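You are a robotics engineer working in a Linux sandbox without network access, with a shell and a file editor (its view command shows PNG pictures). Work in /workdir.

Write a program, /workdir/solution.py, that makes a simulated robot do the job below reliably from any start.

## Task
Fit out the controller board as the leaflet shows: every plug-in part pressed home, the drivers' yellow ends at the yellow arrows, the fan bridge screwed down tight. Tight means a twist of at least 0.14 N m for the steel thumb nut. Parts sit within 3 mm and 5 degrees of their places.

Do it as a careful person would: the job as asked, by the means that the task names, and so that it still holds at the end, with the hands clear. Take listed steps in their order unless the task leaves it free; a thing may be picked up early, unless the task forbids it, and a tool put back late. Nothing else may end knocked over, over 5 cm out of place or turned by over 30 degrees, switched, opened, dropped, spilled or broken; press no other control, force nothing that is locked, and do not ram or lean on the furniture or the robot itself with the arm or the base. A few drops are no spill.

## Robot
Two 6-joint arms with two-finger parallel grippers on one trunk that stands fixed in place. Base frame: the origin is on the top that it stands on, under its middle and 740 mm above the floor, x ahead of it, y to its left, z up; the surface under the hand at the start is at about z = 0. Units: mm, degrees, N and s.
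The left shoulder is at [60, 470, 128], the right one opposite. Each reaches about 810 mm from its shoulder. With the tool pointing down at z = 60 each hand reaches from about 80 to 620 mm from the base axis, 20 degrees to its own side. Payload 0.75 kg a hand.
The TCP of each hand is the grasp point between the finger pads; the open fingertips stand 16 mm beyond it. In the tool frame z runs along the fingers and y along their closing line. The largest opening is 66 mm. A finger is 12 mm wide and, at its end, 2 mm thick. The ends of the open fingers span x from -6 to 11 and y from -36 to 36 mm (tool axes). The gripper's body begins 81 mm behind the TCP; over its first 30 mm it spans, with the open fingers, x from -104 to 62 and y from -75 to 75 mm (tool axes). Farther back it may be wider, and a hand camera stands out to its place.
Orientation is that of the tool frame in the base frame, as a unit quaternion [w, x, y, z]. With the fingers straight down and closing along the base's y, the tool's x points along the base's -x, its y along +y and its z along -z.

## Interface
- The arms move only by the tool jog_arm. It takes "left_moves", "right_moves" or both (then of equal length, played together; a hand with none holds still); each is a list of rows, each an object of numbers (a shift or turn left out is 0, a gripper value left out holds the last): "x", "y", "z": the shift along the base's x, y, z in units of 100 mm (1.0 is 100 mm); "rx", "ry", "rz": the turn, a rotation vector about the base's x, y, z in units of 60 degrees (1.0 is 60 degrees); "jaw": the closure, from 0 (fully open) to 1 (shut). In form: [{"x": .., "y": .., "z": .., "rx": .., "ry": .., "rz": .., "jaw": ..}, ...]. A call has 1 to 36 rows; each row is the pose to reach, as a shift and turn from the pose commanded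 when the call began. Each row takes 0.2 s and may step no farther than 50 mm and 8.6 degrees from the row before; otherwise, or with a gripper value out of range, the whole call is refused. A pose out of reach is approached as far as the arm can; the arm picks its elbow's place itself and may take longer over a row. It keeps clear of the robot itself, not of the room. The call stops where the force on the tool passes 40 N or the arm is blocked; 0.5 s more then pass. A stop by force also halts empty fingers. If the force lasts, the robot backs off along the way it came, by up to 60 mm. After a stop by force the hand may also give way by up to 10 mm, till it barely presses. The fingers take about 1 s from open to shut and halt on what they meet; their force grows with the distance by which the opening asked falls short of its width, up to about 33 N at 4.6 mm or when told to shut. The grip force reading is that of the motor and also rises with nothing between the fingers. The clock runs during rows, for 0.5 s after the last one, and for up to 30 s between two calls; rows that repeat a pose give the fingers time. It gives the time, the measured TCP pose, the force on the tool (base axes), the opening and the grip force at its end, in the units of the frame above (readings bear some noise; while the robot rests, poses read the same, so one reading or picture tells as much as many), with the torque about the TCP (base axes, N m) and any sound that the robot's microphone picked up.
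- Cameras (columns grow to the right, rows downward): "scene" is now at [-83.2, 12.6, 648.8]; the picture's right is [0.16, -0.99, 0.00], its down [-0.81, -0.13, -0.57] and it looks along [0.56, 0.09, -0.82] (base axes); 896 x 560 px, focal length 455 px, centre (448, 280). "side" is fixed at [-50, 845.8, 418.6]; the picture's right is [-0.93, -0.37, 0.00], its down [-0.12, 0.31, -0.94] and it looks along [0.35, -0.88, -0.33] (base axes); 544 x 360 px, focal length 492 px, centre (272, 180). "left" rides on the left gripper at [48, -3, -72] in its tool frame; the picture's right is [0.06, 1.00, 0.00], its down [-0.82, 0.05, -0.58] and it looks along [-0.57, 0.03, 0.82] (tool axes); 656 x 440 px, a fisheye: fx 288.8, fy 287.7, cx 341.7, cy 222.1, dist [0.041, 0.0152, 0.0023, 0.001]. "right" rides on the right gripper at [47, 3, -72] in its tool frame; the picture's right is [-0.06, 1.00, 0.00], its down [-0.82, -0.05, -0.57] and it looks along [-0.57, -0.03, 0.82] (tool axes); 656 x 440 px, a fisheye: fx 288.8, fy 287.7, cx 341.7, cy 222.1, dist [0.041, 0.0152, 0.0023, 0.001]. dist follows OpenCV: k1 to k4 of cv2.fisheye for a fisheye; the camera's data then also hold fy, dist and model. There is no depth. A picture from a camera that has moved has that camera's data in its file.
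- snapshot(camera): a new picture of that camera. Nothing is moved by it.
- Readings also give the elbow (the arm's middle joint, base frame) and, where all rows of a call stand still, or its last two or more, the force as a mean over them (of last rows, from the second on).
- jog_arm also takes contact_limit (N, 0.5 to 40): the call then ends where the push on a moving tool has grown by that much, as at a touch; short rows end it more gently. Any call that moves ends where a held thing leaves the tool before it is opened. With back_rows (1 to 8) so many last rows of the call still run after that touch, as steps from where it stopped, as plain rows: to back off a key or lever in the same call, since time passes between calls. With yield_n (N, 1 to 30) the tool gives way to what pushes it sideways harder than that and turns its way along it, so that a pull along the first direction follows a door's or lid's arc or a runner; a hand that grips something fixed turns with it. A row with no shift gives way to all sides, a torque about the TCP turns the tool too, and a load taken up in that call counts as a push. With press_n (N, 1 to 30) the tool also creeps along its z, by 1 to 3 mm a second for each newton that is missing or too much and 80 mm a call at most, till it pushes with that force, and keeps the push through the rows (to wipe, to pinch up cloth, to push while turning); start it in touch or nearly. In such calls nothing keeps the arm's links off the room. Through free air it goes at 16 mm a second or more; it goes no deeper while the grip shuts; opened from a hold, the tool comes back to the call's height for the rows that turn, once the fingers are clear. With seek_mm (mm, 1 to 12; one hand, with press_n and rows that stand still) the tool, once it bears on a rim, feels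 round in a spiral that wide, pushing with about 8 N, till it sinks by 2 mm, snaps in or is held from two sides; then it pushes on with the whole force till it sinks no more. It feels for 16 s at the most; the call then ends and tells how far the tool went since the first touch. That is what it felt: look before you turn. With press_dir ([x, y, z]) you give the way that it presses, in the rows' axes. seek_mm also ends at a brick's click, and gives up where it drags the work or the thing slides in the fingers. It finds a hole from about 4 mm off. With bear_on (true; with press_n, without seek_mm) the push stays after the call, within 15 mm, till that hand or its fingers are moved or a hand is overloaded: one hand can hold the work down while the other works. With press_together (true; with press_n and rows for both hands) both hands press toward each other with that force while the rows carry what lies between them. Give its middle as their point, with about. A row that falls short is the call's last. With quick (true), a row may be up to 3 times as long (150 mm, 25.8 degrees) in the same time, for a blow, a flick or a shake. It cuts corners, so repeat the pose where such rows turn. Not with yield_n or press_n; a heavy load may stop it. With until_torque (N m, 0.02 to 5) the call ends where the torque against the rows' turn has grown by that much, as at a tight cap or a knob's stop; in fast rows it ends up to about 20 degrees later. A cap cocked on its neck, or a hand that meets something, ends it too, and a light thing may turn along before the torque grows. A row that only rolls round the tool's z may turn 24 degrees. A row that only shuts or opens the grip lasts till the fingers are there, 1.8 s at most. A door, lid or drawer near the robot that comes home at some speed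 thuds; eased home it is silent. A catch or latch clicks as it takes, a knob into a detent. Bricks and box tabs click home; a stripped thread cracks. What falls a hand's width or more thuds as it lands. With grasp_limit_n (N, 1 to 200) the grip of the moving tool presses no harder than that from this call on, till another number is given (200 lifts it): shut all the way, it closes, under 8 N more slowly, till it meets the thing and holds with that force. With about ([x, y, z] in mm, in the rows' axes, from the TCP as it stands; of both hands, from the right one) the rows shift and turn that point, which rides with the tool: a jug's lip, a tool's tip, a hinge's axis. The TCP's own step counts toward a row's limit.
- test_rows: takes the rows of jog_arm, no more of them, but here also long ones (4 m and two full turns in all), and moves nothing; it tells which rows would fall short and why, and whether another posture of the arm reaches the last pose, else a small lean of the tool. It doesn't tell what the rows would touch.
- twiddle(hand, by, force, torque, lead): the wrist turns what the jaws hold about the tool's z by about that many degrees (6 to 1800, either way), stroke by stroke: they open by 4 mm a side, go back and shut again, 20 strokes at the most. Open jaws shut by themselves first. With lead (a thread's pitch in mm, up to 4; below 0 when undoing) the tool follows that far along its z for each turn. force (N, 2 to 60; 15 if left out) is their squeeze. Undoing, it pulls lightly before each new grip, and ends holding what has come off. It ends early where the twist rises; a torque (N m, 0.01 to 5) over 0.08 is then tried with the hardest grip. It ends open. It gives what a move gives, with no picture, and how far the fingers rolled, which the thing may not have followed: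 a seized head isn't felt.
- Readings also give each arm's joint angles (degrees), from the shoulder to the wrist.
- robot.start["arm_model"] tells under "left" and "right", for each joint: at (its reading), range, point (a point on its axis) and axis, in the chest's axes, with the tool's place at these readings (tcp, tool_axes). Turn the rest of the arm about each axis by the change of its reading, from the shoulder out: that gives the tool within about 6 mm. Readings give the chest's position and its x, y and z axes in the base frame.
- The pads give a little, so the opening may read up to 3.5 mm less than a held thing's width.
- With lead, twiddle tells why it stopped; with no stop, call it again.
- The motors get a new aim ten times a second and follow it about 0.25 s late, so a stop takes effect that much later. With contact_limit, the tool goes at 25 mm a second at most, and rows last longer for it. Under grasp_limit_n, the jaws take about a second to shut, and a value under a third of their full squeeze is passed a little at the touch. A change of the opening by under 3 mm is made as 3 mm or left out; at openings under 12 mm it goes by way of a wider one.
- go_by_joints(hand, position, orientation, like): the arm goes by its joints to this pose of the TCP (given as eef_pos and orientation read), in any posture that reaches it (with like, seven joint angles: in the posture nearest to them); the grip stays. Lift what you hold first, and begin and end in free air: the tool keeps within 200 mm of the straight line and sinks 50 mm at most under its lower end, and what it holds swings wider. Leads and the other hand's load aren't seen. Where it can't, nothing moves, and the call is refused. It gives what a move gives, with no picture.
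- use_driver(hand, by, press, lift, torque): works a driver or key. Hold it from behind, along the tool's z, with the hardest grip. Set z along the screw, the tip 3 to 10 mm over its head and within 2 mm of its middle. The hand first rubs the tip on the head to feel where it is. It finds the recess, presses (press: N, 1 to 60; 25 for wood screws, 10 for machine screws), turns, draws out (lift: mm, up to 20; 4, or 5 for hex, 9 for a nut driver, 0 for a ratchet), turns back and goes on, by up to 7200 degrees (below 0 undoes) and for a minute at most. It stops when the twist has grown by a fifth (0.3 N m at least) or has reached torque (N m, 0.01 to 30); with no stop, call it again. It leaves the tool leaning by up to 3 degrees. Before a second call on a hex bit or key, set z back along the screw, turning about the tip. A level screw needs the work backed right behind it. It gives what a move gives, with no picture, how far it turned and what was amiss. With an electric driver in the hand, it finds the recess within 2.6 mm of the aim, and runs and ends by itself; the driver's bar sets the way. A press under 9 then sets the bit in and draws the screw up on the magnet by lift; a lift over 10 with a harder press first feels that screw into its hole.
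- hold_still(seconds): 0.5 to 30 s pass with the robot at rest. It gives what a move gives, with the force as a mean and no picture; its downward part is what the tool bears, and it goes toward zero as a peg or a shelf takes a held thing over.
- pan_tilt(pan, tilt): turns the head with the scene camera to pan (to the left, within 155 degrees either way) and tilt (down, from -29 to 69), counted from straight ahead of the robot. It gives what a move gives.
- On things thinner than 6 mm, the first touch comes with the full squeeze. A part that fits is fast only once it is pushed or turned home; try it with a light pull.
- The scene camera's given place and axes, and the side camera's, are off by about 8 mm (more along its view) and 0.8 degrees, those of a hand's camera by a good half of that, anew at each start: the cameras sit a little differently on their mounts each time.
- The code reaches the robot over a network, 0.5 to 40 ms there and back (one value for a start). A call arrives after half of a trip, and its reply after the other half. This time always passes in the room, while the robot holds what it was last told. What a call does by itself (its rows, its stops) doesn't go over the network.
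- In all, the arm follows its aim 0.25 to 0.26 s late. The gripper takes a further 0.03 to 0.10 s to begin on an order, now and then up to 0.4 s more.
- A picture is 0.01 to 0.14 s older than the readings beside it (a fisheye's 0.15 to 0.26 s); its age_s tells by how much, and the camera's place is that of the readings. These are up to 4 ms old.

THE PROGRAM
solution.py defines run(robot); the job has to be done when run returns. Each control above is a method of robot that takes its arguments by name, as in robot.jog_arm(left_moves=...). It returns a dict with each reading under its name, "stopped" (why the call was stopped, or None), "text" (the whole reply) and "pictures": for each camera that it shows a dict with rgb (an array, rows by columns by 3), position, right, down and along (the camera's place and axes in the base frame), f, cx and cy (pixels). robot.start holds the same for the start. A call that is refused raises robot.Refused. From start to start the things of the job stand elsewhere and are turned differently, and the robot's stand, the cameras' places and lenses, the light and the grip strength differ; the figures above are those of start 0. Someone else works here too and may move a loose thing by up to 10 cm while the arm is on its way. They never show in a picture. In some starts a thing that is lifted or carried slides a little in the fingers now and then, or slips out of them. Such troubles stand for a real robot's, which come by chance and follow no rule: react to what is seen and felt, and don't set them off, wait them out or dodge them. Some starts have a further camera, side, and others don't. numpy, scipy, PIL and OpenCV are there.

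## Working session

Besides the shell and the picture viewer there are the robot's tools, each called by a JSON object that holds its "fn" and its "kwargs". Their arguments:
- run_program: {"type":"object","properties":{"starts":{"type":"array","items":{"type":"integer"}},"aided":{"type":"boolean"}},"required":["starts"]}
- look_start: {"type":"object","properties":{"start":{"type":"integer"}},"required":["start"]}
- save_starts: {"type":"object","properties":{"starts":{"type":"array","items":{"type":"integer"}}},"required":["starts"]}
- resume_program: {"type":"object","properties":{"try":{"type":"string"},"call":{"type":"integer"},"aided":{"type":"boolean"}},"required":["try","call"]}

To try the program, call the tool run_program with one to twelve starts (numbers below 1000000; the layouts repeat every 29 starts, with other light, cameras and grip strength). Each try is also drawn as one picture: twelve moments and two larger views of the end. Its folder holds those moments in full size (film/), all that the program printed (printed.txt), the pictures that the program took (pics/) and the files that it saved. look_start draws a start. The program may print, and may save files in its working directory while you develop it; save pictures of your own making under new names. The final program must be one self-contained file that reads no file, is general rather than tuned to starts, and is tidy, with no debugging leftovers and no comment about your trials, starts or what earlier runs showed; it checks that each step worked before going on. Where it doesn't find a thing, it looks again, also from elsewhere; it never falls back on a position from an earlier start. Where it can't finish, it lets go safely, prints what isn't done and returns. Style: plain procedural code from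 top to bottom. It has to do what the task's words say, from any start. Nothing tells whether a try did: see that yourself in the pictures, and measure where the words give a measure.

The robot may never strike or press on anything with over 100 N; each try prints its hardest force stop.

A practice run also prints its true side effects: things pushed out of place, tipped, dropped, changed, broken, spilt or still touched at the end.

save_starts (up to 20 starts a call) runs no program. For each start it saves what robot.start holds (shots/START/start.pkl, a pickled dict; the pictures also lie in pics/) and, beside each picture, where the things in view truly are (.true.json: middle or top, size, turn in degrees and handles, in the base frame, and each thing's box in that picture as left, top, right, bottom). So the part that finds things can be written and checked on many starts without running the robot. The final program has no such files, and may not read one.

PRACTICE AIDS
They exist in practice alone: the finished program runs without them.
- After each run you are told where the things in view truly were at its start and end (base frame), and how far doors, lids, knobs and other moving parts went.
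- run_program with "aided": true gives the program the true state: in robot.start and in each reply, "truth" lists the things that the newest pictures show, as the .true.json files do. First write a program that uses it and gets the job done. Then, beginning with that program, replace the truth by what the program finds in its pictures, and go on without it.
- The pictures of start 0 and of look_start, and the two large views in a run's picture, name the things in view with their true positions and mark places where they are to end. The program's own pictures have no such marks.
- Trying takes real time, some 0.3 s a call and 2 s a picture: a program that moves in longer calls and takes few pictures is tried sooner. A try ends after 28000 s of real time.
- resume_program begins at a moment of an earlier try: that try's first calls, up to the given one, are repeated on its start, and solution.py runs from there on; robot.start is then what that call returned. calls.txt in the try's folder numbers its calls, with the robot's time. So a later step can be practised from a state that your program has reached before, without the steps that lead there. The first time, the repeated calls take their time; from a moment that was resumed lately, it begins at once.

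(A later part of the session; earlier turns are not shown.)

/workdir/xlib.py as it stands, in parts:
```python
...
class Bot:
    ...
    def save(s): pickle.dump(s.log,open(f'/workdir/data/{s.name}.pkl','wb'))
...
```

{"fn": "run_program", "kwargs": {"starts": [130,131,132,133,134,135,136,137,138,139,140,141], "aided": false}}

```text
start 130: the program ran to its end; ended at 2556 s after 1718 calls; force stops 0; side effects: none; picture: runs/040_start130/film.png
truly, at the start (base frame, mm): fan bridge middle [395.0, 97.0, 21.0], turned 79.0 degrees; stepper driver middle [242.0, 349.0, 8.0], turned -70.0 degrees; stepper driver middle [215.0, 353.0, 12.0], turned 33.0 degrees; stepper driver middle [363.0, 327.0, 14.0], turned -72.0 degrees; stepper driver middle [379.0, 287.0, 11.0], turned -108.0 degrees; red fuse middle [365.0, -76.0, 3.0], turned -8.0 degrees; blue fuse middle [348.0, -46.0, 9.0], turned -156.0 degrees; grey relay middle [157.0, 88.0, 8.0], turned -162.0 degrees; memory stick middle [268.0, -34.0, 28.0], turned -90.0 degrees; green terminal plug middle [288.0, 57.0, 6.0], turned -178.0 degrees; orange terminal plug middle [183.0, -95.0, 6.0], turned -14.0 degrees; black terminal plug middle [251.0, -99.0, 5.0], turned 18.0 degrees; steel thumb nut middle [135.0, 184.0, 7.0], turned 12.0 degrees; steel thumb nut middle [279.0, 352.0, 13.0], turned 96.0 degrees; plug holder middle [290.0, -8.0, 8.0], turned -90.0 degrees; yellow towel middle [247.0, -194.0, 19.0], its own corners [[304.0, -247.0, 1.0], [344.0, -173.0, 1.0], [125.0, -161.0, 1.0], [178.0, -324.0, 1.0]], 27% lying open
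truly, at the end (base frame, mm): fan bridge middle [321.0, 170.0, 59.0], turned 90.0 degrees; stepper driver middle [321.0, 122.0, 27.0], turned -90.0 degrees; stepper driver middle [321.0, 154.0, 27.0], turned -90.0 degrees; stepper driver middle [321.0, 186.0, 27.0], turned -89.0 degrees; stepper driver middle [321.0, 218.0, 27.0], turned -90.0 degrees; red fuse middle [279.0, 240.0, 25.0], turned -90.0 degrees; blue fuse middle [279.0, 196.0, 25.0], turned 90.0 degrees; grey relay middle [279.0, 148.0, 31.0], turned -89.0 degrees; memory stick middle [279.0, 100.0, 35.0], turned -90.0 degrees; green terminal plug middle [241.0, 225.0, 25.0], turned 90.0 degrees; orange terminal plug middle [241.0, 170.0, 25.0], turned -89.0 degrees; black terminal plug middle [241.0, 115.0, 25.0], turned 92.0 degrees; steel thumb nut middle [321.0, 250.0, 61.0], turned 32.0 degrees; steel thumb nut middle [321.0, 90.0, 60.0], turned 27.0 degrees; driver holder middle [338.0, 347.0, 6.0], turned -91.0 degrees; red scrap tray middle [295.0, 472.0, 12.0], turned -90.0 degrees
  270 s  The driver is home.
  452 s  The driver is home.
  643 s  The driver is home.
  643 s  Looking over the whole mat again.
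  909 s  The driver is home.
 1052 s  The blue fuse is home.
 1180 s  The red fuse is home.
 1374 s  The relay is home.
 1471 s  The memory stick is home.
 1596 s  The green plug is home.
 1733 s  The orange plug is home.
 1891 s  The black plug is home.
 1982 s  The bridge is home.
 2261 s  The nut is tight.
 2529 s  The nut is tight.
The board is fitted out.

start 131: the program ran to its end; ended at 2460 s after 1613 calls; force stops 1, the hardest at 45 N; side effects: none; picture: runs/040_start131/film.png
truly, at the start (base frame, mm): fan bridge middle [374.0, 166.0, 22.0], turned 84.0 degrees; stepper driver middle [309.0, 363.0, 14.0], turned 84.0 degrees; stepper driver middle [290.0, 322.0, 18.0], turned -90.0 degrees; stepper driver middle [363.0, 394.0, 14.0], turned -120.0 degrees; stepper driver middle [340.0, 322.0, 18.0], turned -90.0 degrees; red fuse middle [28.0, 73.0, 3.0], turned -28.0 degrees; blue fuse middle [133.0, 194.0, 3.0], turned 123.0 degrees; grey relay middle [350.0, -97.0, 8.0], turned -66.0 degrees; memory stick middle [298.0, -22.0, 28.0], turned -90.0 degrees; green terminal plug middle [280.0, 12.0, 12.0], turned 129.0 degrees; orange terminal plug middle [267.0, -83.0, 6.0], turned -141.0 degrees; black terminal plug middle [372.0, -36.0, 11.0], turned 28.0 degrees; steel thumb nut middle [196.0, 181.0, 9.0], turned -105.0 degrees; steel thumb nut middle [441.0, 300.0, 7.0], turned -104.0 degrees; red scrap tray middle [295.0, 472.0, 12.0], turned -90.0 degrees; driver holder middle [290.0, 348.0, 6.0], turned -90.0 degrees
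truly, at the end (base frame, mm): fan bridge middle [321.0, 170.0, 59.0], turned 90.0 degrees; stepper driver middle [321.0, 122.0, 27.0], turned -90.0 degrees; stepper driver middle [321.0, 186.0, 28.0], turned -91.0 degrees; stepper driver middle [321.0, 154.0, 27.0], turned -90.0 degrees; stepper driver middle [321.0, 218.0, 27.0], turned -90.0 degrees; red fuse middle [279.0, 240.0, 25.0], turned 90.0 degrees; blue fuse middle [279.0, 196.0, 25.0], turned 90.0 degrees; grey relay middle [279.0, 148.0, 31.0], turned 90.0 degrees; memory stick middle [279.0, 100.0, 35.0], turned -91.0 degrees; green terminal plug middle [241.0, 225.0, 25.0], turned 91.0 degrees; orange terminal plug middle [241.0, 170.0, 25.0], turned -90.0 degrees; black terminal plug middle [241.0, 115.0, 25.0], turned 90.0 degrees; steel thumb nut middle [321.0, 90.0, 60.0], turned 155.0 degrees; steel thumb nut middle [321.0, 250.0, 61.0], turned -131.0 degrees; driver holder middle [289.0, 348.0, 6.0], turned -90.0 degrees; red scrap tray middle [295.0, 472.0, 12.0], turned -90.0 degrees
  199 s  The driver is home.
  315 s  The driver is home.
  512 s  The driver is home.
  754 s  The driver is home.
  924 s  The blue fuse is home.
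 1088 s  The red fuse is home.
 1227 s  The relay is home.
 1330 s  The memory stick is home.
 1457 s  The green plug is home.
 1583 s  The orange plug is home.
 1722 s  The black plug is home.
 1814 s  The bridge is home.
 2083 s  The nut is tight.
 2434 s  The nut is tight.
The board is fitted out.

start 132: the program ran to its end; ended at 2547 s after 1736 calls; force stops 0; side effects: none; picture: runs/040_start132/film.png
truly, at the start (base frame, mm): fan bridge middle [393.0, 214.0, 22.0], turned -68.0 degrees; stepper driver middle [297.0, 378.0, 18.0], turned -88.0 degrees; stepper driver middle [95.0, 266.0, 12.0], turned 146.0 degrees; stepper driver middle [347.0, 380.0, 18.0], turned -88.0 degrees; stepper driver middle [348.0, 328.0, 18.0], turned -88.0 degrees; red fuse middle [175.0, 308.0, 3.0], turned -61.0 degrees; blue fuse middle [160.0, 199.0, 3.0], turned 50.0 degrees; grey relay middle [165.0, 119.0, 8.0], turned 85.0 degrees; memory stick middle [234.0, -18.0, 28.0], turned -95.0 degrees; green terminal plug middle [164.0, 14.0, 9.0], turned -24.0 degrees; orange terminal plug middle [201.0, -100.0, 6.0], turned -26.0 degrees; black terminal plug middle [322.0, 1.0, 18.0], turned -95.0 degrees; steel thumb nut middle [417.0, 417.0, 7.0], turned -82.0 degrees; steel thumb nut middle [202.0, 190.0, 7.0], turned -48.0 degrees; black thumb nut middle [280.0, 630.0, 94.0], turned -90.0 degrees; extruder cover middle [280.0, 620.0, 84.0], turned -90.0 degrees
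truly, at the end (base frame, mm): fan bridge middle [320.0, 170.0, 59.0], turned -90.0 degrees; stepper driver middle [321.0, 154.0, 27.0], turned -90.0 degrees; stepper driver middle [321.0, 122.0, 27.0], turned -90.0 degrees; stepper driver middle [321.0, 186.0, 27.0], turned -90.0 degrees; stepper driver middle [321.0, 218.0, 27.0], turned -90.0 degrees; red fuse middle [279.0, 240.0, 25.0], turned -90.0 degrees; blue fuse middle [279.0, 196.0, 25.0], turned -90.0 degrees; grey relay middle [279.0, 148.0, 31.0], turned -90.0 degrees; memory stick middle [279.0, 100.0, 35.0], turned -92.0 degrees; green terminal plug middle [241.0, 225.0, 25.0], turned 91.0 degrees; orange terminal plug middle [241.0, 170.0, 25.0], turned 90.0 degrees; black terminal plug middle [241.0, 115.0, 25.0], turned -90.0 degrees; steel thumb nut middle [321.0, 90.0, 60.0], turned -99.0 degrees; steel thumb nut middle [321.0, 250.0, 61.0], turned -118.0 degrees; driver holder middle [296.0, 352.0, 6.0], turned -88.0 degrees; red scrap tray middle [295.0, 472.0, 12.0], turned -90.0 degrees
  192 s  The driver is home.
  313 s  The driver is home.
  436 s  The driver is home.
  630 s  The driver is home.
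  801 s  The blue fuse is home.
 1018 s  The red fuse is home.
 1201 s  The relay is home.
 1298 s  The memory stick is home.
 1450 s  The green plug is home.
 1586 s  The orange plug is home.
 1586 s  Looking over the whole mat again.
 1654 s  Looking over the whole mat again.
 1726 s  Looking over the whole mat again.
 1909 s  The black plug is home.
 1998 s  The bridge is home.
 2240 s  The nut is tight.
 2521 s  The nut is tight.
The board is fitted out.

start 133: the program ran to its end; ended at 2200 s after 1473 calls; force stops 0; side effects: none; picture: runs/040_start133/film.png
truly, at the start (base frame, mm): fan bridge middle [442.0, 135.0, 23.0], turned -87.0 degrees; stepper driver middle [271.0, 356.0, 14.0], turned 7.0 degrees; stepper driver middle [210.0, 290.0, 11.0], turned -113.0 degrees; stepper driver middle [340.0, 374.0, 18.0], turned -90.0 degrees; stepper driver middle [340.0, 322.0, 18.0], turned -90.0 degrees; red fuse middle [456.0, -30.0, 3.0], turned 93.0 degrees; blue fuse middle [375.0, -58.0, 3.0], turned -146.0 degrees; grey relay middle [371.0, 183.0, 11.0], turned 138.0 degrees; memory stick middle [204.0, -37.0, 28.0], turned -99.0 degrees; green terminal plug middle [256.0, 8.0, 18.0], turned -99.0 degrees; orange terminal plug middle [180.0, -10.0, 12.0], turned 99.0 degrees; black terminal plug middle [402.0, -8.0, 5.0], turned -72.0 degrees; steel thumb nut middle [100.0, 254.0, 7.0], turned 111.0 degrees; steel thumb nut middle [413.0, 262.0, 7.0], turned -81.0 degrees; driver holder middle [290.0, 348.0, 6.0], turned -90.0 degrees; red scrap tray middle [295.0, 472.0, 12.0], turned -90.0 degrees
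truly, at the end (base frame, mm): fan bridge middle [321.0, 171.0, 59.0], turned 90.0 degrees; stepper driver middle [321.0, 122.0, 27.0], turned -90.0 degrees; stepper driver middle [321.0, 154.0, 27.0], turned -89.0 degrees; stepper driver middle [321.0, 186.0, 27.0], turned -90.0 degrees; stepper driver middle [321.0, 218.0, 27.0], turned -90.0 degrees; red fuse middle [279.0, 240.0, 25.0], turned 90.0 degrees; blue fuse middle [279.0, 196.0, 25.0], turned -90.0 degrees; grey relay middle [279.0, 148.0, 31.0], turned 91.0 degrees; memory stick middle [279.0, 100.0, 35.0], turned -90.0 degrees; green terminal plug middle [241.0, 225.0, 25.0], turned -89.0 degrees; orange terminal plug middle [241.0, 170.0, 25.0], turned 91.0 degrees; black terminal plug middle [241.0, 115.0, 25.0], turned -88.0 degrees; steel thumb nut middle [321.0, 90.0, 60.0], turned 15.0 degrees; steel thumb nut middle [321.0, 250.0, 61.0], turned 108.0 degrees; driver holder middle [290.0, 348.0, 6.0], turned -90.0 degrees; red scrap tray middle [295.0, 472.0, 12.0], turned -90.0 degrees
  179 s  The driver is home.
  292 s  The driver is home.
  462 s  The driver is home.
  648 s  The driver is home.
  798 s  The blue fuse is home.
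  945 s  The red fuse is home.
 1116 s  The relay is home.
 1216 s  The memory stick is home.
 1309 s  The green plug is home.
 1439 s  The orange plug is home.
 1579 s  The black plug is home.
 1672 s  The bridge is home.
 1905 s  The nut is tight.
 2174 s  The nut is tight.
The board is fitted out.

start 134: the program ran to its end; ended at 2518 s after 1676 calls; force stops 0; side effects: none; picture: runs/040_start134/film.png
truly, at the start (base frame, mm): fan bridge middle [467.0, 187.0, 23.0], turned -90.0 degrees; stepper driver middle [203.0, 348.0, 8.0], turned -16.0 degrees; stepper driver middle [302.0, 326.0, 18.0], turned -92.0 degrees; stepper driver middle [333.0, 348.0, 14.0], turned 109.0 degrees; stepper driver middle [341.0, 293.0, 11.0], turned -105.0 degrees; red fuse middle [163.0, 135.0, 3.0], turned 45.0 degrees; blue fuse middle [108.0, -7.0, 3.0], turned 116.0 degrees; grey relay middle [468.0, 4.0, 8.0], turned -91.0 degrees; memory stick middle [268.0, -34.0, 28.0], turned -90.0 degrees; green terminal plug middle [304.0, 56.0, 7.0], turned -27.0 degrees; orange terminal plug middle [249.0, 13.0, 12.0], turned -15.0 degrees; black terminal plug middle [416.0, -21.0, 5.0], turned -179.0 degrees; steel thumb nut middle [464.0, 329.0, 7.0], turned -114.0 degrees; steel thumb nut middle [95.0, 101.0, 7.0], turned 57.0 degrees; driver holder middle [302.0, 352.0, 6.0], turned -92.0 degrees; red scrap tray middle [295.0, 472.0, 12.0], turned -90.0 degrees
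truly, at the end (base frame, mm): fan bridge middle [321.0, 169.0, 59.0], turned -90.0 degrees; stepper driver middle [321.0, 186.0, 27.0], turned -90.0 degrees; stepper driver middle [321.0, 218.0, 28.0], turned -91.0 degrees; stepper driver middle [321.0, 122.0, 27.0], turned -90.0 degrees; stepper driver middle [321.0, 154.0, 27.0], turned -90.0 degrees; red fuse middle [279.0, 240.0, 25.0], turned -90.0 degrees; blue fuse middle [279.0, 196.0, 25.0], turned 90.0 degrees; grey relay middle [279.0, 148.0, 31.0], turned 89.0 degrees; memory stick middle [278.0, 100.0, 35.0], turned -90.0 degrees; green terminal plug middle [241.0, 225.0, 25.0], turned -91.0 degrees; orange terminal plug middle [241.0, 170.0, 25.0], turned -89.0 degrees; black terminal plug middle [241.0, 115.0, 25.0], turned -87.0 degrees; steel thumb nut middle [321.0, 250.0, 61.0], turned -91.0 degrees; steel thumb nut middle [321.0, 90.0, 60.0], turned -34.0 degrees; driver holder middle [302.0, 352.0, 6.0], turned -92.0 degrees; red scrap tray middle [295.0, 472.0, 12.0], turned -90.0 degrees
  184 s  The driver is home.
  359 s  The driver is home.
  533 s  The driver is home.
  703 s  The driver is home.
  872 s  The blue fuse is home.
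 1094 s  The red fuse is home.
 1223 s  The relay is home.
 1323 s  The memory stick is home.
 1442 s  The green plug is home.
 1656 s  The orange plug is home.
 1824 s  The black plug is home.
 1919 s  The bridge is home.
 2181 s  The nut is tight.
 2491 s  The nut is tight.
The board is fitted out.

start 135: the program ran to its end; ended at 2330 s after 1585 calls; force stops 0; side effects: none; picture: runs/040_start135/film.png
truly, at the start (base frame, mm): fan bridge middle [418.0, 165.0, 23.0], turned -89.0 degrees; stepper driver middle [214.0, 354.0, 12.0], turned -162.0 degrees; stepper driver middle [268.0, 348.0, 14.0], turned 43.0 degrees; stepper driver middle [353.0, 374.0, 18.0], turned -83.0 degrees; stepper driver middle [335.0, 286.0, 10.0], turned -83.0 degrees; red fuse middle [96.0, 228.0, 3.0], turned 32.0 degrees; blue fuse middle [408.0, 20.0, 3.0], turned 174.0 degrees; grey relay middle [308.0, 53.0, 11.0], turned 112.0 degrees; memory stick middle [268.0, -34.0, 28.0], turned -90.0 degrees; green terminal plug middle [312.0, 18.0, 18.0], turned -90.0 degrees; orange terminal plug middle [160.0, 80.0, 6.0], turned 67.0 degrees; black terminal plug middle [343.0, 27.0, 11.0], turned -1.0 degrees; steel thumb nut middle [94.0, 94.0, 7.0], turned 150.0 degrees; steel thumb nut middle [366.0, 223.0, 7.0], turned -96.0 degrees; plug holder middle [290.0, -8.0, 8.0], turned -90.0 degrees; black thumb nut middle [280.0, 630.0, 94.0], turned -90.0 degrees
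truly, at the end (base frame, mm): fan bridge middle [321.0, 170.0, 59.0], turned -90.0 degrees; stepper driver middle [321.0, 154.0, 27.0], turned -91.0 degrees; stepper driver middle [321.0, 122.0, 27.0], turned -90.0 degrees; stepper driver middle [321.0, 218.0, 27.0], turned -90.0 degrees; stepper driver middle [321.0, 186.0, 28.0], turned -90.0 degrees; red fuse middle [279.0, 240.0, 25.0], turned -90.0 degrees; blue fuse middle [279.0, 196.0, 25.0], turned -90.0 degrees; grey relay middle [279.0, 148.0, 31.0], turned -90.0 degrees; memory stick middle [279.0, 100.0, 35.0], turned -91.0 degrees; green terminal plug middle [241.0, 225.0, 25.0], turned 91.0 degrees; orange terminal plug middle [241.0, 170.0, 25.0], turned -90.0 degrees; black terminal plug middle [241.0, 115.0, 25.0], turned -91.0 degrees; steel thumb nut middle [321.0, 90.0, 60.0], turned -46.0 degrees; steel thumb nut middle [321.0, 250.0, 61.0], turned -83.0 degrees; driver holder middle [305.0, 343.0, 6.0], turned -83.0 degrees; red scrap tray middle [295.0, 472.0, 12.0], turned -90.0 degrees
  201 s  The driver is home.
  316 s  The driver is home.
  466 s  The driver is home.
  660 s  The driver is home.
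  805 s  The blue fuse is home.
  978 s  The red fuse is home.
 1112 s  The relay is home.
 1211 s  The memory stick is home.
 1314 s  The green plug is home.
 1463 s  The orange plug is home.
 1644 s  The black plug is home.
 1741 s  The bridge is home.
 2047 s  The nut is tight.
 2303 s  The nut is tight.
The board is fitted out.

start 136: the program ran to its end; ended at 2898 s after 1944 calls; force stops 0; side effects: none; picture: runs/040_start136/film.png
truly, at the start (base frame, mm): fan bridge middle [425.0, 170.0, 23.0], turned -90.0 degrees; stepper driver middle [252.0, 385.0, 14.0], turned -34.0 degrees; stepper driver middle [290.0, 322.0, 18.0], turned -90.0 degrees; stepper driver middle [371.0, 384.0, 14.0], turned -180.0 degrees; stepper driver middle [426.0, 330.0, 12.0], turned 113.0 degrees; red fuse middle [90.0, 226.0, 3.0], turned 179.0 degrees; blue fuse middle [132.0, 110.0, 3.0], turned -51.0 degrees; grey relay middle [379.0, 159.0, 10.0], turned -107.0 degrees; memory stick middle [257.0, -41.0, 28.0], turned -88.0 degrees; green terminal plug middle [299.0, 12.0, 18.0], turned -88.0 degrees; orange terminal plug middle [421.0, -7.0, 6.0], turned 23.0 degrees; black terminal plug middle [350.0, 51.0, 6.0], turned 117.0 degrees; steel thumb nut middle [267.0, 279.0, 9.0], turned -74.0 degrees; steel thumb nut middle [230.0, 279.0, 9.0], turned -13.0 degrees; driver holder middle [290.0, 348.0, 6.0], turned -90.0 degrees; red scrap tray middle [295.0, 472.0, 12.0], turned -90.0 degrees
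truly, at the end (base frame, mm): fan bridge middle [320.0, 170.0, 59.0], turned -90.0 degrees; stepper driver middle [321.0, 186.0, 27.0], turned -90.0 degrees; stepper driver middle [321.0, 218.0, 27.0], turned -90.0 degrees; stepper driver middle [321.0, 122.0, 27.0], turned -90.0 degrees; stepper driver middle [321.0, 154.0, 27.0], turned -90.0 degrees; red fuse middle [279.0, 240.0, 25.0], turned 90.0 degrees; blue fuse middle [279.0, 196.0, 25.0], turned -90.0 degrees; grey relay middle [279.0, 148.0, 31.0], turned -90.0 degrees; memory stick middle [279.0, 100.0, 35.0], turned -89.0 degrees; green terminal plug middle [241.0, 225.0, 25.0], turned -89.0 degrees; orange terminal plug middle [241.0, 170.0, 25.0], turned 91.0 degrees; black terminal plug middle [241.0, 115.0, 25.0], turned -89.0 degrees; steel thumb nut middle [321.0, 90.0, 60.0], turned -40.0 degrees; steel thumb nut middle [321.0, 250.0, 61.0], turned -11.0 degrees; driver holder middle [290.0, 348.0, 6.0], turned -90.0 degrees; red scrap tray middle [295.0, 472.0, 12.0], turned -90.0 degrees
  191 s  The driver is home.
  380 s  The driver is home.
  571 s  The driver is home.
  571 s  Looking over the whole mat again.
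  833 s  The driver is home.
  988 s  The blue fuse is home.
 1173 s  The red fuse is home.
 1378 s  The relay is home.
 1474 s  The memory stick is home.
 1587 s  The green plug is home.
 1716 s  The orange plug is home.
 1762 s  Could not take up the black plug.
 1804 s  Could not take up the black plug.
 1804 s  Looking over the whole mat again.
 2008 s  The black plug is home.
 2031 s  The driver may no longer sit right.
 2260 s  The driver is home.
 2327 s  The bridge is home.
 2602 s  The nut is tight.
 2872 s  The nut is tight.
The board is fitted out.

start 137: the program ran to its end; ended at 2451 s after 1697 calls; force stops 0; side effects: none; picture: runs/040_start137/film.png
truly, at the start (base frame, mm): fan bridge middle [457.0, 210.0, 23.0], turned -76.0 degrees; stepper driver middle [290.0, 374.0, 18.0], turned -90.0 degrees; stepper driver middle [286.0, 348.0, 14.0], turned 82.0 degrees; stepper driver middle [451.0, 346.0, 12.0], turned -39.0 degrees; stepper driver middle [342.0, 284.0, 8.0], turned -22.0 degrees; red fuse middle [180.0, 99.0, 3.0], turned -157.0 degrees; blue fuse middle [301.0, 13.0, 9.0], turned 124.0 degrees; grey relay middle [432.0, -86.0, 8.0], turned 93.0 degrees; memory stick middle [282.0, -20.0, 28.0], turned -93.0 degrees; green terminal plug middle [236.0, 7.0, 12.0], turned -55.0 degrees; orange terminal plug middle [253.0, -39.0, 12.0], turned -147.0 degrees; black terminal plug middle [368.0, -102.0, 5.0], turned -86.0 degrees; steel thumb nut middle [196.0, 220.0, 7.0], turned 172.0 degrees; steel thumb nut middle [142.0, 247.0, 7.0], turned 56.0 degrees; plug holder middle [305.0, 5.0, 8.0], turned -93.0 degrees; black thumb nut middle [280.0, 630.0, 94.0], turned -90.0 degrees
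truly, at the end (base frame, mm): fan bridge middle [322.0, 170.0, 59.0], turned -90.0 degrees; stepper driver middle [321.0, 218.0, 27.0], turned -90.0 degrees; stepper driver middle [321.0, 122.0, 27.0], turned -90.0 degrees; stepper driver middle [321.0, 154.0, 27.0], turned -90.0 degrees; stepper driver middle [321.0, 186.0, 27.0], turned -90.0 degrees; red fuse middle [279.0, 240.0, 25.0], turned 90.0 degrees; blue fuse middle [279.0, 196.0, 25.0], turned -90.0 degrees; grey relay middle [279.0, 148.0, 31.0], turned -90.0 degrees; memory stick middle [279.0, 100.0, 35.0], turned -91.0 degrees; green terminal plug middle [241.0, 225.0, 25.0], turned -89.0 degrees; orange terminal plug middle [241.0, 170.0, 25.0], turned 90.0 degrees; black terminal plug middle [241.0, 115.0, 25.0], turned 90.0 degrees; steel thumb nut middle [321.0, 90.0, 60.0], turned -59.0 degrees; steel thumb nut middle [321.0, 250.0, 61.0], turned -57.0 degrees; driver holder middle [290.0, 348.0, 6.0], turned -90.0 degrees; red scrap tray middle [295.0, 472.0, 12.0], turned -90.0 degrees
  196 s  The driver is home.
  444 s  The driver is home.
  645 s  The driver is home.
  645 s  Looking over the whole mat again.
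  889 s  The driver is home.
 1061 s  The blue fuse is home.
 1190 s  The red fuse is home.
 1316 s  The relay is home.
 1412 s  The memory stick is home.
 1548 s  The green plug is home.
 1671 s  The orange plug is home.
 1801 s  The black plug is home.
 1890 s  The bridge is home.
 2152 s  The nut is tight.
 2425 s  The nut is tight.
The board is fitted out.

start 138: the program ran to its end; ended at 2576 s after 1712 calls; force stops 0; side effects: none; picture: runs/040_start138/film.png
truly, at the start (base frame, mm): fan bridge middle [397.0, 173.0, 23.0], turned -89.0 degrees; stepper driver middle [231.0, 393.0, 13.0], turned 65.0 degrees; stepper driver middle [200.0, 303.0, 12.0], turned -155.0 degrees; stepper driver middle [435.0, 281.0, 12.0], turned -137.0 degrees; stepper driver middle [343.0, 290.0, 10.0], turned -90.0 degrees; red fuse middle [162.0, 186.0, 3.0], turned -125.0 degrees; blue fuse middle [111.0, -51.0, 3.0], turned 75.0 degrees; grey relay middle [292.0, 50.0, 11.0], turned 45.0 degrees; memory stick middle [284.0, -41.0, 28.0], turned -88.0 degrees; green terminal plug middle [252.0, -19.0, 12.0], turned -89.0 degrees; orange terminal plug middle [125.0, 18.0, 6.0], turned 50.0 degrees; black terminal plug middle [353.0, -55.0, 11.0], turned 5.0 degrees; steel thumb nut middle [246.0, 319.0, 13.0], turned -160.0 degrees; steel thumb nut middle [112.0, 101.0, 7.0], turned -172.0 degrees; driver holder middle [290.0, 348.0, 6.0], turned -90.0 degrees; red scrap tray middle [295.0, 472.0, 12.0], turned -90.0 degrees
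truly, at the end (base frame, mm): fan bridge middle [321.0, 169.0, 59.0], turned -90.0 degrees; stepper driver middle [321.0, 218.0, 27.0], turned -90.0 degrees; stepper driver middle [321.0, 154.0, 27.0], turned -90.0 degrees; stepper driver middle [321.0, 122.0, 27.0], turned -90.0 degrees; red fuse middle [279.0, 240.0, 25.0], turned -90.0 degrees; blue fuse middle [279.0, 196.0, 25.0], turned -90.0 degrees; grey relay middle [279.0, 148.0, 31.0], turned 90.0 degrees; memory stick middle [279.0, 100.0, 35.0], turned -92.0 degrees; green terminal plug middle [241.0, 225.0, 25.0], turned 91.0 degrees; orange terminal plug middle [241.0, 170.0, 25.0], turned -89.0 degrees; black terminal plug middle [241.0, 115.0, 25.0], turned -89.0 degrees; steel thumb nut middle [321.0, 250.0, 61.0], turned 127.0 degrees; steel thumb nut middle [321.0, 90.0, 60.0], turned 47.0 degrees; driver holder middle [290.0, 348.0, 6.0], turned -90.0 degrees; red scrap tray middle [295.0, 472.0, 12.0], turned -90.0 degrees; motor pinion middle [280.0, 595.0, 60.0], turned to 0.0 degrees (shut 0.0, open 360.0)
truly, parts that move: motor pinion turns from 0 (shut) to 360 (open) degrees: 0 at the start, 0 to 0 on the way, 0 at the end
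  271 s  The driver is home.
  461 s  The driver is home.
  688 s  The driver is home.
  896 s  The driver is home.
 1035 s  The blue fuse is home.
 1206 s  The red fuse is home.
 1389 s  The relay is home.
 1490 s  The memory stick is home.
 1636 s  The green plug is home.
 1790 s  The orange plug is home.
 1929 s  The black plug is home.
 2022 s  The bridge is home.
 2278 s  The nut is tight.
 2550 s  The nut is tight.
The board is fitted out.

start 139: the program ran to its end; ended at 2552 s after 1629 calls; force stops 0; side effects: none; picture: runs/040_start139/film.png
truly, at the start (base frame, mm): fan bridge middle [396.0, 148.0, 23.0], turned -91.0 degrees; stepper driver middle [289.0, 358.0, 18.0], turned -83.0 degrees; stepper driver middle [295.0, 307.0, 18.0], turned -83.0 degrees; stepper driver middle [441.0, 379.0, 12.0], turned -9.0 degrees; stepper driver middle [391.0, 291.0, 11.0], turned -59.0 degrees; red fuse middle [166.0, -6.0, 3.0], turned 97.0 degrees; blue fuse middle [274.0, -30.0, 9.0], turned -57.0 degrees; grey relay middle [125.0, 65.0, 8.0], turned -93.0 degrees; memory stick middle [299.0, -64.0, 28.0], turned -81.0 degrees; green terminal plug middle [334.0, -6.0, 18.0], turned -81.0 degrees; orange terminal plug middle [275.0, -110.0, 8.0], turned -163.0 degrees; black terminal plug middle [375.0, -81.0, 9.0], turned -81.0 degrees; steel thumb nut middle [165.0, 175.0, 7.0], turned 94.0 degrees; steel thumb nut middle [168.0, 223.0, 7.0], turned 12.0 degrees; driver holder middle [292.0, 332.0, 6.0], turned -83.0 degrees; bridge rest middle [396.0, 148.0, 6.0], turned -91.0 degrees
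truly, at the end (base frame, mm): fan bridge middle [321.0, 169.0, 59.0], turned -90.0 degrees; stepper driver middle [321.0, 186.0, 27.0], turned -90.0 degrees; stepper driver middle [321.0, 218.0, 28.0], turned -91.0 degrees; stepper driver middle [321.0, 122.0, 27.0], turned -90.0 degrees; stepper driver middle [321.0, 154.0, 27.0], turned -90.0 degrees; red fuse middle [279.0, 240.0, 25.0], turned -90.0 degrees; blue fuse middle [279.0, 196.0, 25.0], turned -90.0 degrees; grey relay middle [279.0, 148.0, 31.0], turned -89.0 degrees; memory stick middle [279.0, 100.0, 35.0], turned -90.0 degrees; green terminal plug middle [241.0, 225.0, 25.0], turned -90.0 degrees; orange terminal plug middle [241.0, 170.0, 25.0], turned 91.0 degrees; black terminal plug middle [241.0, 115.0, 25.0], turned 90.0 degrees; steel thumb nut middle [321.0, 90.0, 60.0], turned 116.0 degrees; steel thumb nut middle [321.0, 250.0, 61.0], turned 58.0 degrees; driver holder middle [292.0, 331.0, 6.0], turned -83.0 degrees; red scrap tray middle [295.0, 472.0, 12.0], turned -90.0 degrees
  214 s  The driver is home.
  330 s  The driver is home.
  533 s  The driver is home.
  533 s  Looking over the whole mat again.
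  817 s  The driver is home.
  989 s  The blue fuse is home.
 1125 s  The red fuse is home.
 1286 s  The relay is home.
 1454 s  The memory stick is home.
 1563 s  The green plug is home.
 1704 s  The orange plug is home.
 1841 s  The black plug is home.
 1957 s  The bridge is home.
 2240 s  The nut is tight.
 2525 s  The nut is tight.
The board is fitted out.

start 140: the program ran to its end; ended at 2757 s after 1810 calls; force stops 0; side effects: none; picture: runs/040_start140/film.png
truly, at the start (base frame, mm): fan bridge middle [417.0, 103.0, 19.0], turned -89.0 degrees; stepper driver middle [239.0, 335.0, 14.0], turned -100.0 degrees; stepper driver middle [179.0, 255.0, 12.0], turned -72.0 degrees; stepper driver middle [340.0, 374.0, 18.0], turned -90.0 degrees; stepper driver middle [318.0, 282.0, 8.0], turned -90.0 degrees; red fuse middle [99.0, 230.0, 3.0], turned 25.0 degrees; blue fuse middle [331.0, 27.0, 9.0], turned 66.0 degrees; grey relay middle [112.0, 117.0, 8.0], turned 134.0 degrees; memory stick middle [264.0, -40.0, 28.0], turned -90.0 degrees; green terminal plug middle [247.0, -74.0, 9.0], turned -63.0 degrees; orange terminal plug middle [400.0, -103.0, 6.0], turned 120.0 degrees; black terminal plug middle [436.0, -39.0, 5.0], turned 165.0 degrees; steel thumb nut middle [127.0, 322.0, 7.0], turned 114.0 degrees; steel thumb nut middle [370.0, 142.0, 9.0], turned 90.0 degrees; driver holder middle [290.0, 348.0, 6.0], turned -90.0 degrees; black thumb nut middle [280.0, 630.0, 94.0], turned -90.0 degrees
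truly, at the end (base frame, mm): fan bridge middle [321.0, 171.0, 58.0], turned -90.0 degrees; stepper driver middle [321.0, 186.0, 27.0], turned -91.0 degrees; stepper driver middle [321.0, 122.0, 27.0], turned -90.0 degrees; stepper driver middle [321.0, 218.0, 27.0], turned -90.0 degrees; stepper driver middle [321.0, 154.0, 28.0], turned -90.0 degrees; red fuse middle [279.0, 240.0, 25.0], turned 90.0 degrees; blue fuse middle [279.0, 196.0, 25.0], turned 90.0 degrees; grey relay middle [279.0, 148.0, 31.0], turned -89.0 degrees; memory stick middle [279.0, 100.0, 35.0], turned -91.0 degrees; green terminal plug middle [241.0, 225.0, 25.0], turned -89.0 degrees; orange terminal plug middle [241.0, 170.0, 25.0], turned -90.0 degrees; black terminal plug middle [241.0, 115.0, 25.0], turned -90.0 degrees; steel thumb nut middle [321.0, 90.0, 60.0], turned 46.0 degrees; steel thumb nut middle [321.0, 250.0, 61.0], turned 15.0 degrees; driver holder middle [290.0, 348.0, 6.0], turned -90.0 degrees; red scrap tray middle [295.0, 472.0, 12.0], turned -90.0 degrees
  241 s  The driver is home.
  422 s  The driver is home.
  605 s  The driver is home.
  849 s  The driver is home.
 1010 s  The blue fuse is home.
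 1212 s  The red fuse is home.
 1374 s  The relay is home.
 1512 s  The memory stick is home.
 1668 s  The green plug is home.
 1809 s  The orange plug is home.
 1960 s  The black plug is home.
 2060 s  The bridge is home.
 2403 s  The nut is tight.
 2730 s  The nut is tight.
The board is fitted out.

start 141: the program ran to its end; ended at 2533 s after 1715 calls; force stops 0; side effects: none; picture: runs/040_start141/film.png
truly, at the start (base frame, mm): fan bridge middle [407.0, 154.0, 23.0], turned -88.0 degrees; stepper driver middle [316.0, 358.0, 14.0], turned 88.0 degrees; stepper driver middle [242.0, 290.0, 11.0], turned -105.0 degrees; stepper driver middle [434.0, 284.0, 12.0], turned -77.0 degrees; stepper driver middle [404.0, 281.0, 12.0], turned 3.0 degrees; red fuse middle [302.0, 14.0, 9.0], turned 123.0 degrees; blue fuse middle [137.0, -79.0, 3.0], turned -29.0 degrees; grey relay middle [84.0, 204.0, 8.0], turned 51.0 degrees; memory stick middle [249.0, -60.0, 28.0], turned -80.0 degrees; green terminal plug middle [260.0, -7.0, 12.0], turned -177.0 degrees; orange terminal plug middle [279.0, -82.0, 12.0], turned 53.0 degrees; black terminal plug middle [424.0, -4.0, 5.0], turned -79.0 degrees; steel thumb nut middle [136.0, 174.0, 7.0], turned -132.0 degrees; steel thumb nut middle [161.0, 230.0, 7.0], turned -114.0 degrees; plug holder middle [267.0, -31.0, 8.0], turned -80.0 degrees; driver holder middle [290.0, 348.0, 6.0], turned -90.0 degrees
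truly, at the end (base frame, mm): fan bridge middle [321.0, 169.0, 59.0], turned -90.0 degrees; stepper driver middle [321.0, 186.0, 27.0], turned -90.0 degrees; stepper driver middle [321.0, 218.0, 27.0], turned -90.0 degrees; stepper driver middle [321.0, 154.0, 27.0], turned -90.0 degrees; stepper driver middle [321.0, 122.0, 27.0], turned -90.0 degrees; red fuse middle [279.0, 240.0, 25.0], turned -90.0 degrees; blue fuse middle [279.0, 196.0, 25.0], turned 90.0 degrees; grey relay middle [279.0, 148.0, 31.0], turned -89.0 degrees; memory stick middle [279.0, 100.0, 35.0], turned -91.0 degrees; green terminal plug middle [241.0, 225.0, 25.0], turned 91.0 degrees; orange terminal plug middle [241.0, 170.0, 25.0], turned 91.0 degrees; black terminal plug middle [241.0, 115.0, 25.0], turned 91.0 degrees; steel thumb nut middle [321.0, 250.0, 61.0], turned 59.0 degrees; steel thumb nut middle [321.0, 90.0, 60.0], turned -99.0 degrees; driver holder middle [290.0, 348.0, 6.0], turned -90.0 degrees; red scrap tray middle [295.0, 472.0, 12.0], turned -90.0 degrees
  249 s  The driver is home.
  409 s  The driver is home.
  592 s  The driver is home.
  799 s  The driver is home.
  942 s  The blue fuse is home.
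 1091 s  The red fuse is home.
 1274 s  The relay is home.
 1375 s  The memory stick is home.
 1513 s  The green plug is home.
 1660 s  The orange plug is home.
 1732 s  Could not pass the black plug to the left hand.
 1878 s  The black plug is home.
 1962 s  The bridge is home.
 2214 s  The nut is tight.
 2507 s  The nut is tight.
The board is fitted out.
```

```bash
cd /workdir; cp solution.py /workdir/good_040.py.txt; cmp solution.py runs/040_start138/solution.py && echo same; ls runs/040_start138 runs/040_start138/film; ls runs/040_start138/pics | grep png | tail -12; grep -n snapshot runs/040_start138/calls.txt | awk '$2>1920 && $2<1960' | head; cp -r src src_040
```

```text
same
runs/040_start138:
calls.txt
film
film.png
pics
printed.txt
solution.py

runs/040_start138/film:
00_0s.png
01_41s.png
02_152s.png
03_240s.png
04_372s.png
05_574s.png
06_876s.png
07_1080s.png
08_1331s.png
09_1642s.png
10_2250s.png
11_2576s.png
931_left.png
942_right.png
945_right.png
948_right.png
953_left.png
959_left.png
970_right.png
975_right.png
979_left.png
982_left.png
988_left.png
999_left.png
1326:1326 1923.4 s snapshot
1329:1329 1926.3 s snapshot
1332:1332 1929.2 s snapshot
1335:1335 1934.7 s snapshot
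1338:1338 1937.8 s snapshot
1341:1341 1941.0 s snapshot
1344:1344 1945.6 s snapshot
1347:1347 1948.7 s snapshot
1350:1350 1951.8 s snapshot
1353:1353 1957.3 s snapshot
```

View /workdir/runs/040_start138/film.png

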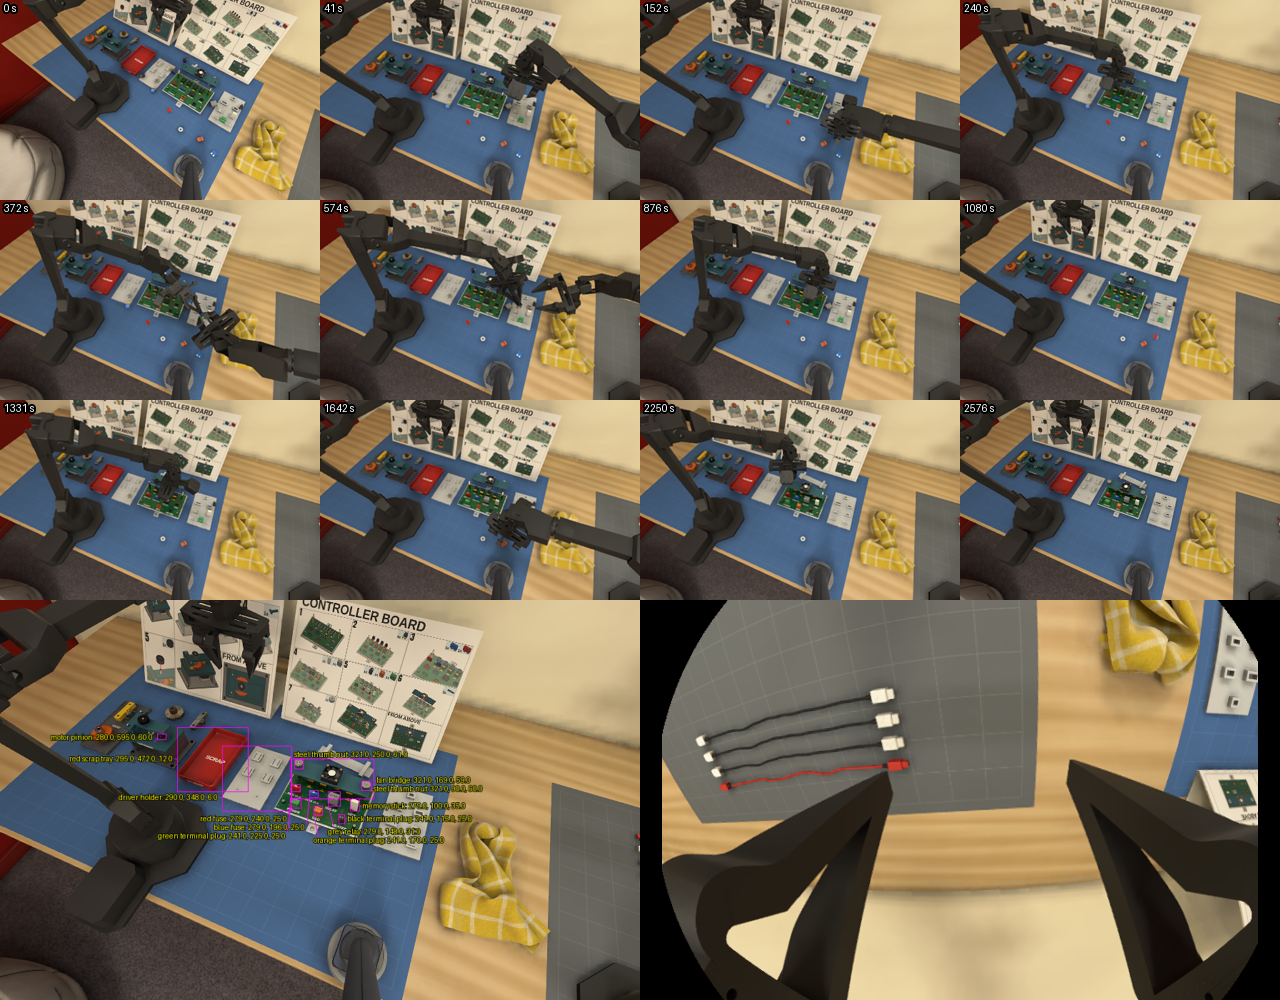

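```bash
cd /workdir && cmp solution.py good_040.py.txt && echo same && wc -l solution.py && ls runs/040_start138/pics | tail -60 && cat runs/040_start138/printed.txt | tail -40
```

```text
same
2753 solution.py
835_right.json
835_right.png
836_left.json
836_left.png
837_left.json
837_left.png
843_left.json
843_left.png
859_right.json
859_right.png
863_right.json
863_right.png
867_left.json
867_left.png
870_left.json
870_left.png
873_left.json
873_left.png
885_left.json
885_left.png
893_left.json
893_left.png
897_left.json
897_left.png
900_left.json
900_left.png
904_left.json
904_left.png
907_left.json
907_left.png
911_left.json
911_left.png
915_left.json
915_left.png
921_left.json
921_left.png
931_left.json
931_left.png
942_right.json
942_right.png
945_right.json
945_right.png
948_right.json
948_right.png
953_left.json
953_left.png
959_left.json
959_left.png
970_right.json
970_right.png
975_right.json
975_right.png
979_left.json
979_left.png
982_left.json
982_left.png
988_left.json
988_left.png
999_left.json
999_left.png
  271 s  The driver is home.
  461 s  The driver is home.
  688 s  The driver is home.
  896 s  The driver is home.
 1035 s  The blue fuse is home.
 1206 s  The red fuse is home.
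 1389 s  The relay is home.
 1490 s  The memory stick is home.
 1636 s  The green plug is home.
 1790 s  The orange plug is home.
 1929 s  The black plug is home.
 2022 s  The bridge is home.
 2278 s  The nut is tight.
 2550 s  The nut is tight.
The board is fitted out.
```

```bash
cd /workdir && ls runs/040_start138/pics | grep png | sort -n | awk -F_ '$1>=1325 && $1<=1365' ; ls runs/040_start138; sed -n 1325,1360p runs/040_start138/calls.txt | cut -c1-160
```

```text
1337_right.png
1338_left.png
1339_left.png
1345_left.png
1361_right.png
calls.txt
film
film.png
pics
printed.txt
solution.py
1325 1923.4 s jog_arm
1326 1923.4 s snapshot
1327 1925.6 s go_by_joints
1328 1926.3 s jog_arm
1329 1926.3 s snapshot
1330 1928.5 s go_by_joints
1331 1929.2 s jog_arm
1332 1929.2 s snapshot
1333 1933.9 s go_by_joints
1334 1934.6 s jog_arm
1335 1934.7 s snapshot
1336 1937.0 s go_by_joints
1337 1937.7 s jog_arm
1338 1937.8 s snapshot
1339 1940.1 s go_by_joints
1340 1940.9 s jog_arm
1341 1941.0 s snapshot
1342 1944.9 s go_by_joints
1343 1945.6 s jog_arm
1344 1945.6 s snapshot
1345 1948.0 s go_by_joints
1346 1948.7 s jog_arm
1347 1948.7 s snapshot
1348 1951.0 s go_by_joints
1349 1951.8 s jog_arm
1350 1951.8 s snapshot
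1351 1956.5 s go_by_joints
1352 1957.3 s jog_arm
1353 1957.3 s snapshot
1354 1959.5 s go_by_joints
1355 1960.2 s jog_arm
1356 1960.2 s snapshot
1357 1962.4 s go_by_joints
1358 1963.1 s jog_arm
1359 1963.1 s snapshot
1360 1967.5 s go_by_joints
```

```bash
cd /workdir && ls runs/040_start138/pics | grep png | sort -n | tail -150 | tr '\n' ' '; echo; grep -c snapshot runs/040_start138/calls.txt; ls runs/040_start138/film; wc -l runs/040_start138/calls.txt
```

```text
870_left.png 873_left.png 885_left.png 893_left.png 897_left.png 900_left.png 904_left.png 907_left.png 911_left.png 915_left.png 921_left.png 931_left.png 942_right.png 945_right.png 948_right.png 953_left.png 959_left.png 970_right.png 975_right.png 979_left.png 982_left.png 988_left.png 999_left.png 1009_left.png 1015_left.png 1018_left.png 1021_left.png 1026_right.png 1029_right.png 1032_right.png 1038_left.png 1044_left.png 1052_left.png 1058_right.png 1063_right.png 1067_left.png 1070_left.png 1076_left.png 1088_left.png 1095_left.png 1098_left.png 1101_left.png 1106_right.png 1109_right.png 1112_right.png 1115_right.png 1119_right.png 1132_right.png 1133_left.png 1134_left.png 1140_left.png 1156_right.png 1161_right.png 1165_left.png 1168_left.png 1170_left.png 1180_left.png 1188_left.png 1194_left.png 1197_left.png 1200_left.png 1203_right.png 1209_right.png 1212_right.png 1216_right.png 1222_right.png 1234_right.png 1235_left.png 1236_left.png 1242_left.png 1257_right.png 1262_right.png 1266_left.png 1270_left.png 1272_left.png 1282_left.png 1290_left.png 1296_left.png 1299_left.png 1302_left.png 1305_right.png 1308_right.png 1311_right.png 1314_right.png 1320_right.png 1337_right.png 1338_left.png 1339_left.png 1345_left.png 1361_right.png 1366_right.png 1370_left.png 1373_left.png 1377_left.png 1388_left.png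 1395_left.png 1398_left.png 1401_left.png 1404_left.png 1407_left.png 1410_left.png 1413_left.png 1416_left.png 1419_left.png 1422_left.png 1425_left.png 1428_left.png 1431_left.png 1437_left.png 1444_left.png 1447_left.png 1453_left.png 1455_left.png 1461_left.png 1469_left.png 1472_left.png 1476_left.png 1479_left.png 1482_left.png 1485_left.png 1488_left.png 1492_left.png 1503_right.png 1508_right.png 1512_left.png 1515_left.png 1521_left.png 1535_left.png 1537_left.png 1539_left.png 1618_left.png 1622_left.png 1625_left.png 1628_left.png 1633_left.png 1642_right.png 1647_right.png 1651_left.png 1654_left.png 1660_left.png 1669_left.png 1677_left.png 1679_left.png 1681_left.png 1764_left.png 1767_left.png 1770_left.png 1773_left.png 1776_left.png 1779_left.png 
309
00_0s.png
01_41s.png
02_152s.png
03_240s.png
04_372s.png
05_574s.png
06_876s.png
07_1080s.png
08_1331s.png
09_1642s.png
10_2250s.png
11_2576s.png
1709 runs/040_start138/calls.txt
```

```bash
cd /workdir && python3 -c "
from PIL import Image
names=['1404','1407','1410','1413','1416','1419']
W=Image.new('RGB',(656*3,440*2))
for i,n in enumerate(names):
    W.paste(Image.open(f'runs/040_start138/pics/{n}_left.png'),(656*(i%3),440*(i//3)))
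W.save('/tmp/rev138.png')
"
```

```text
(no output)
```

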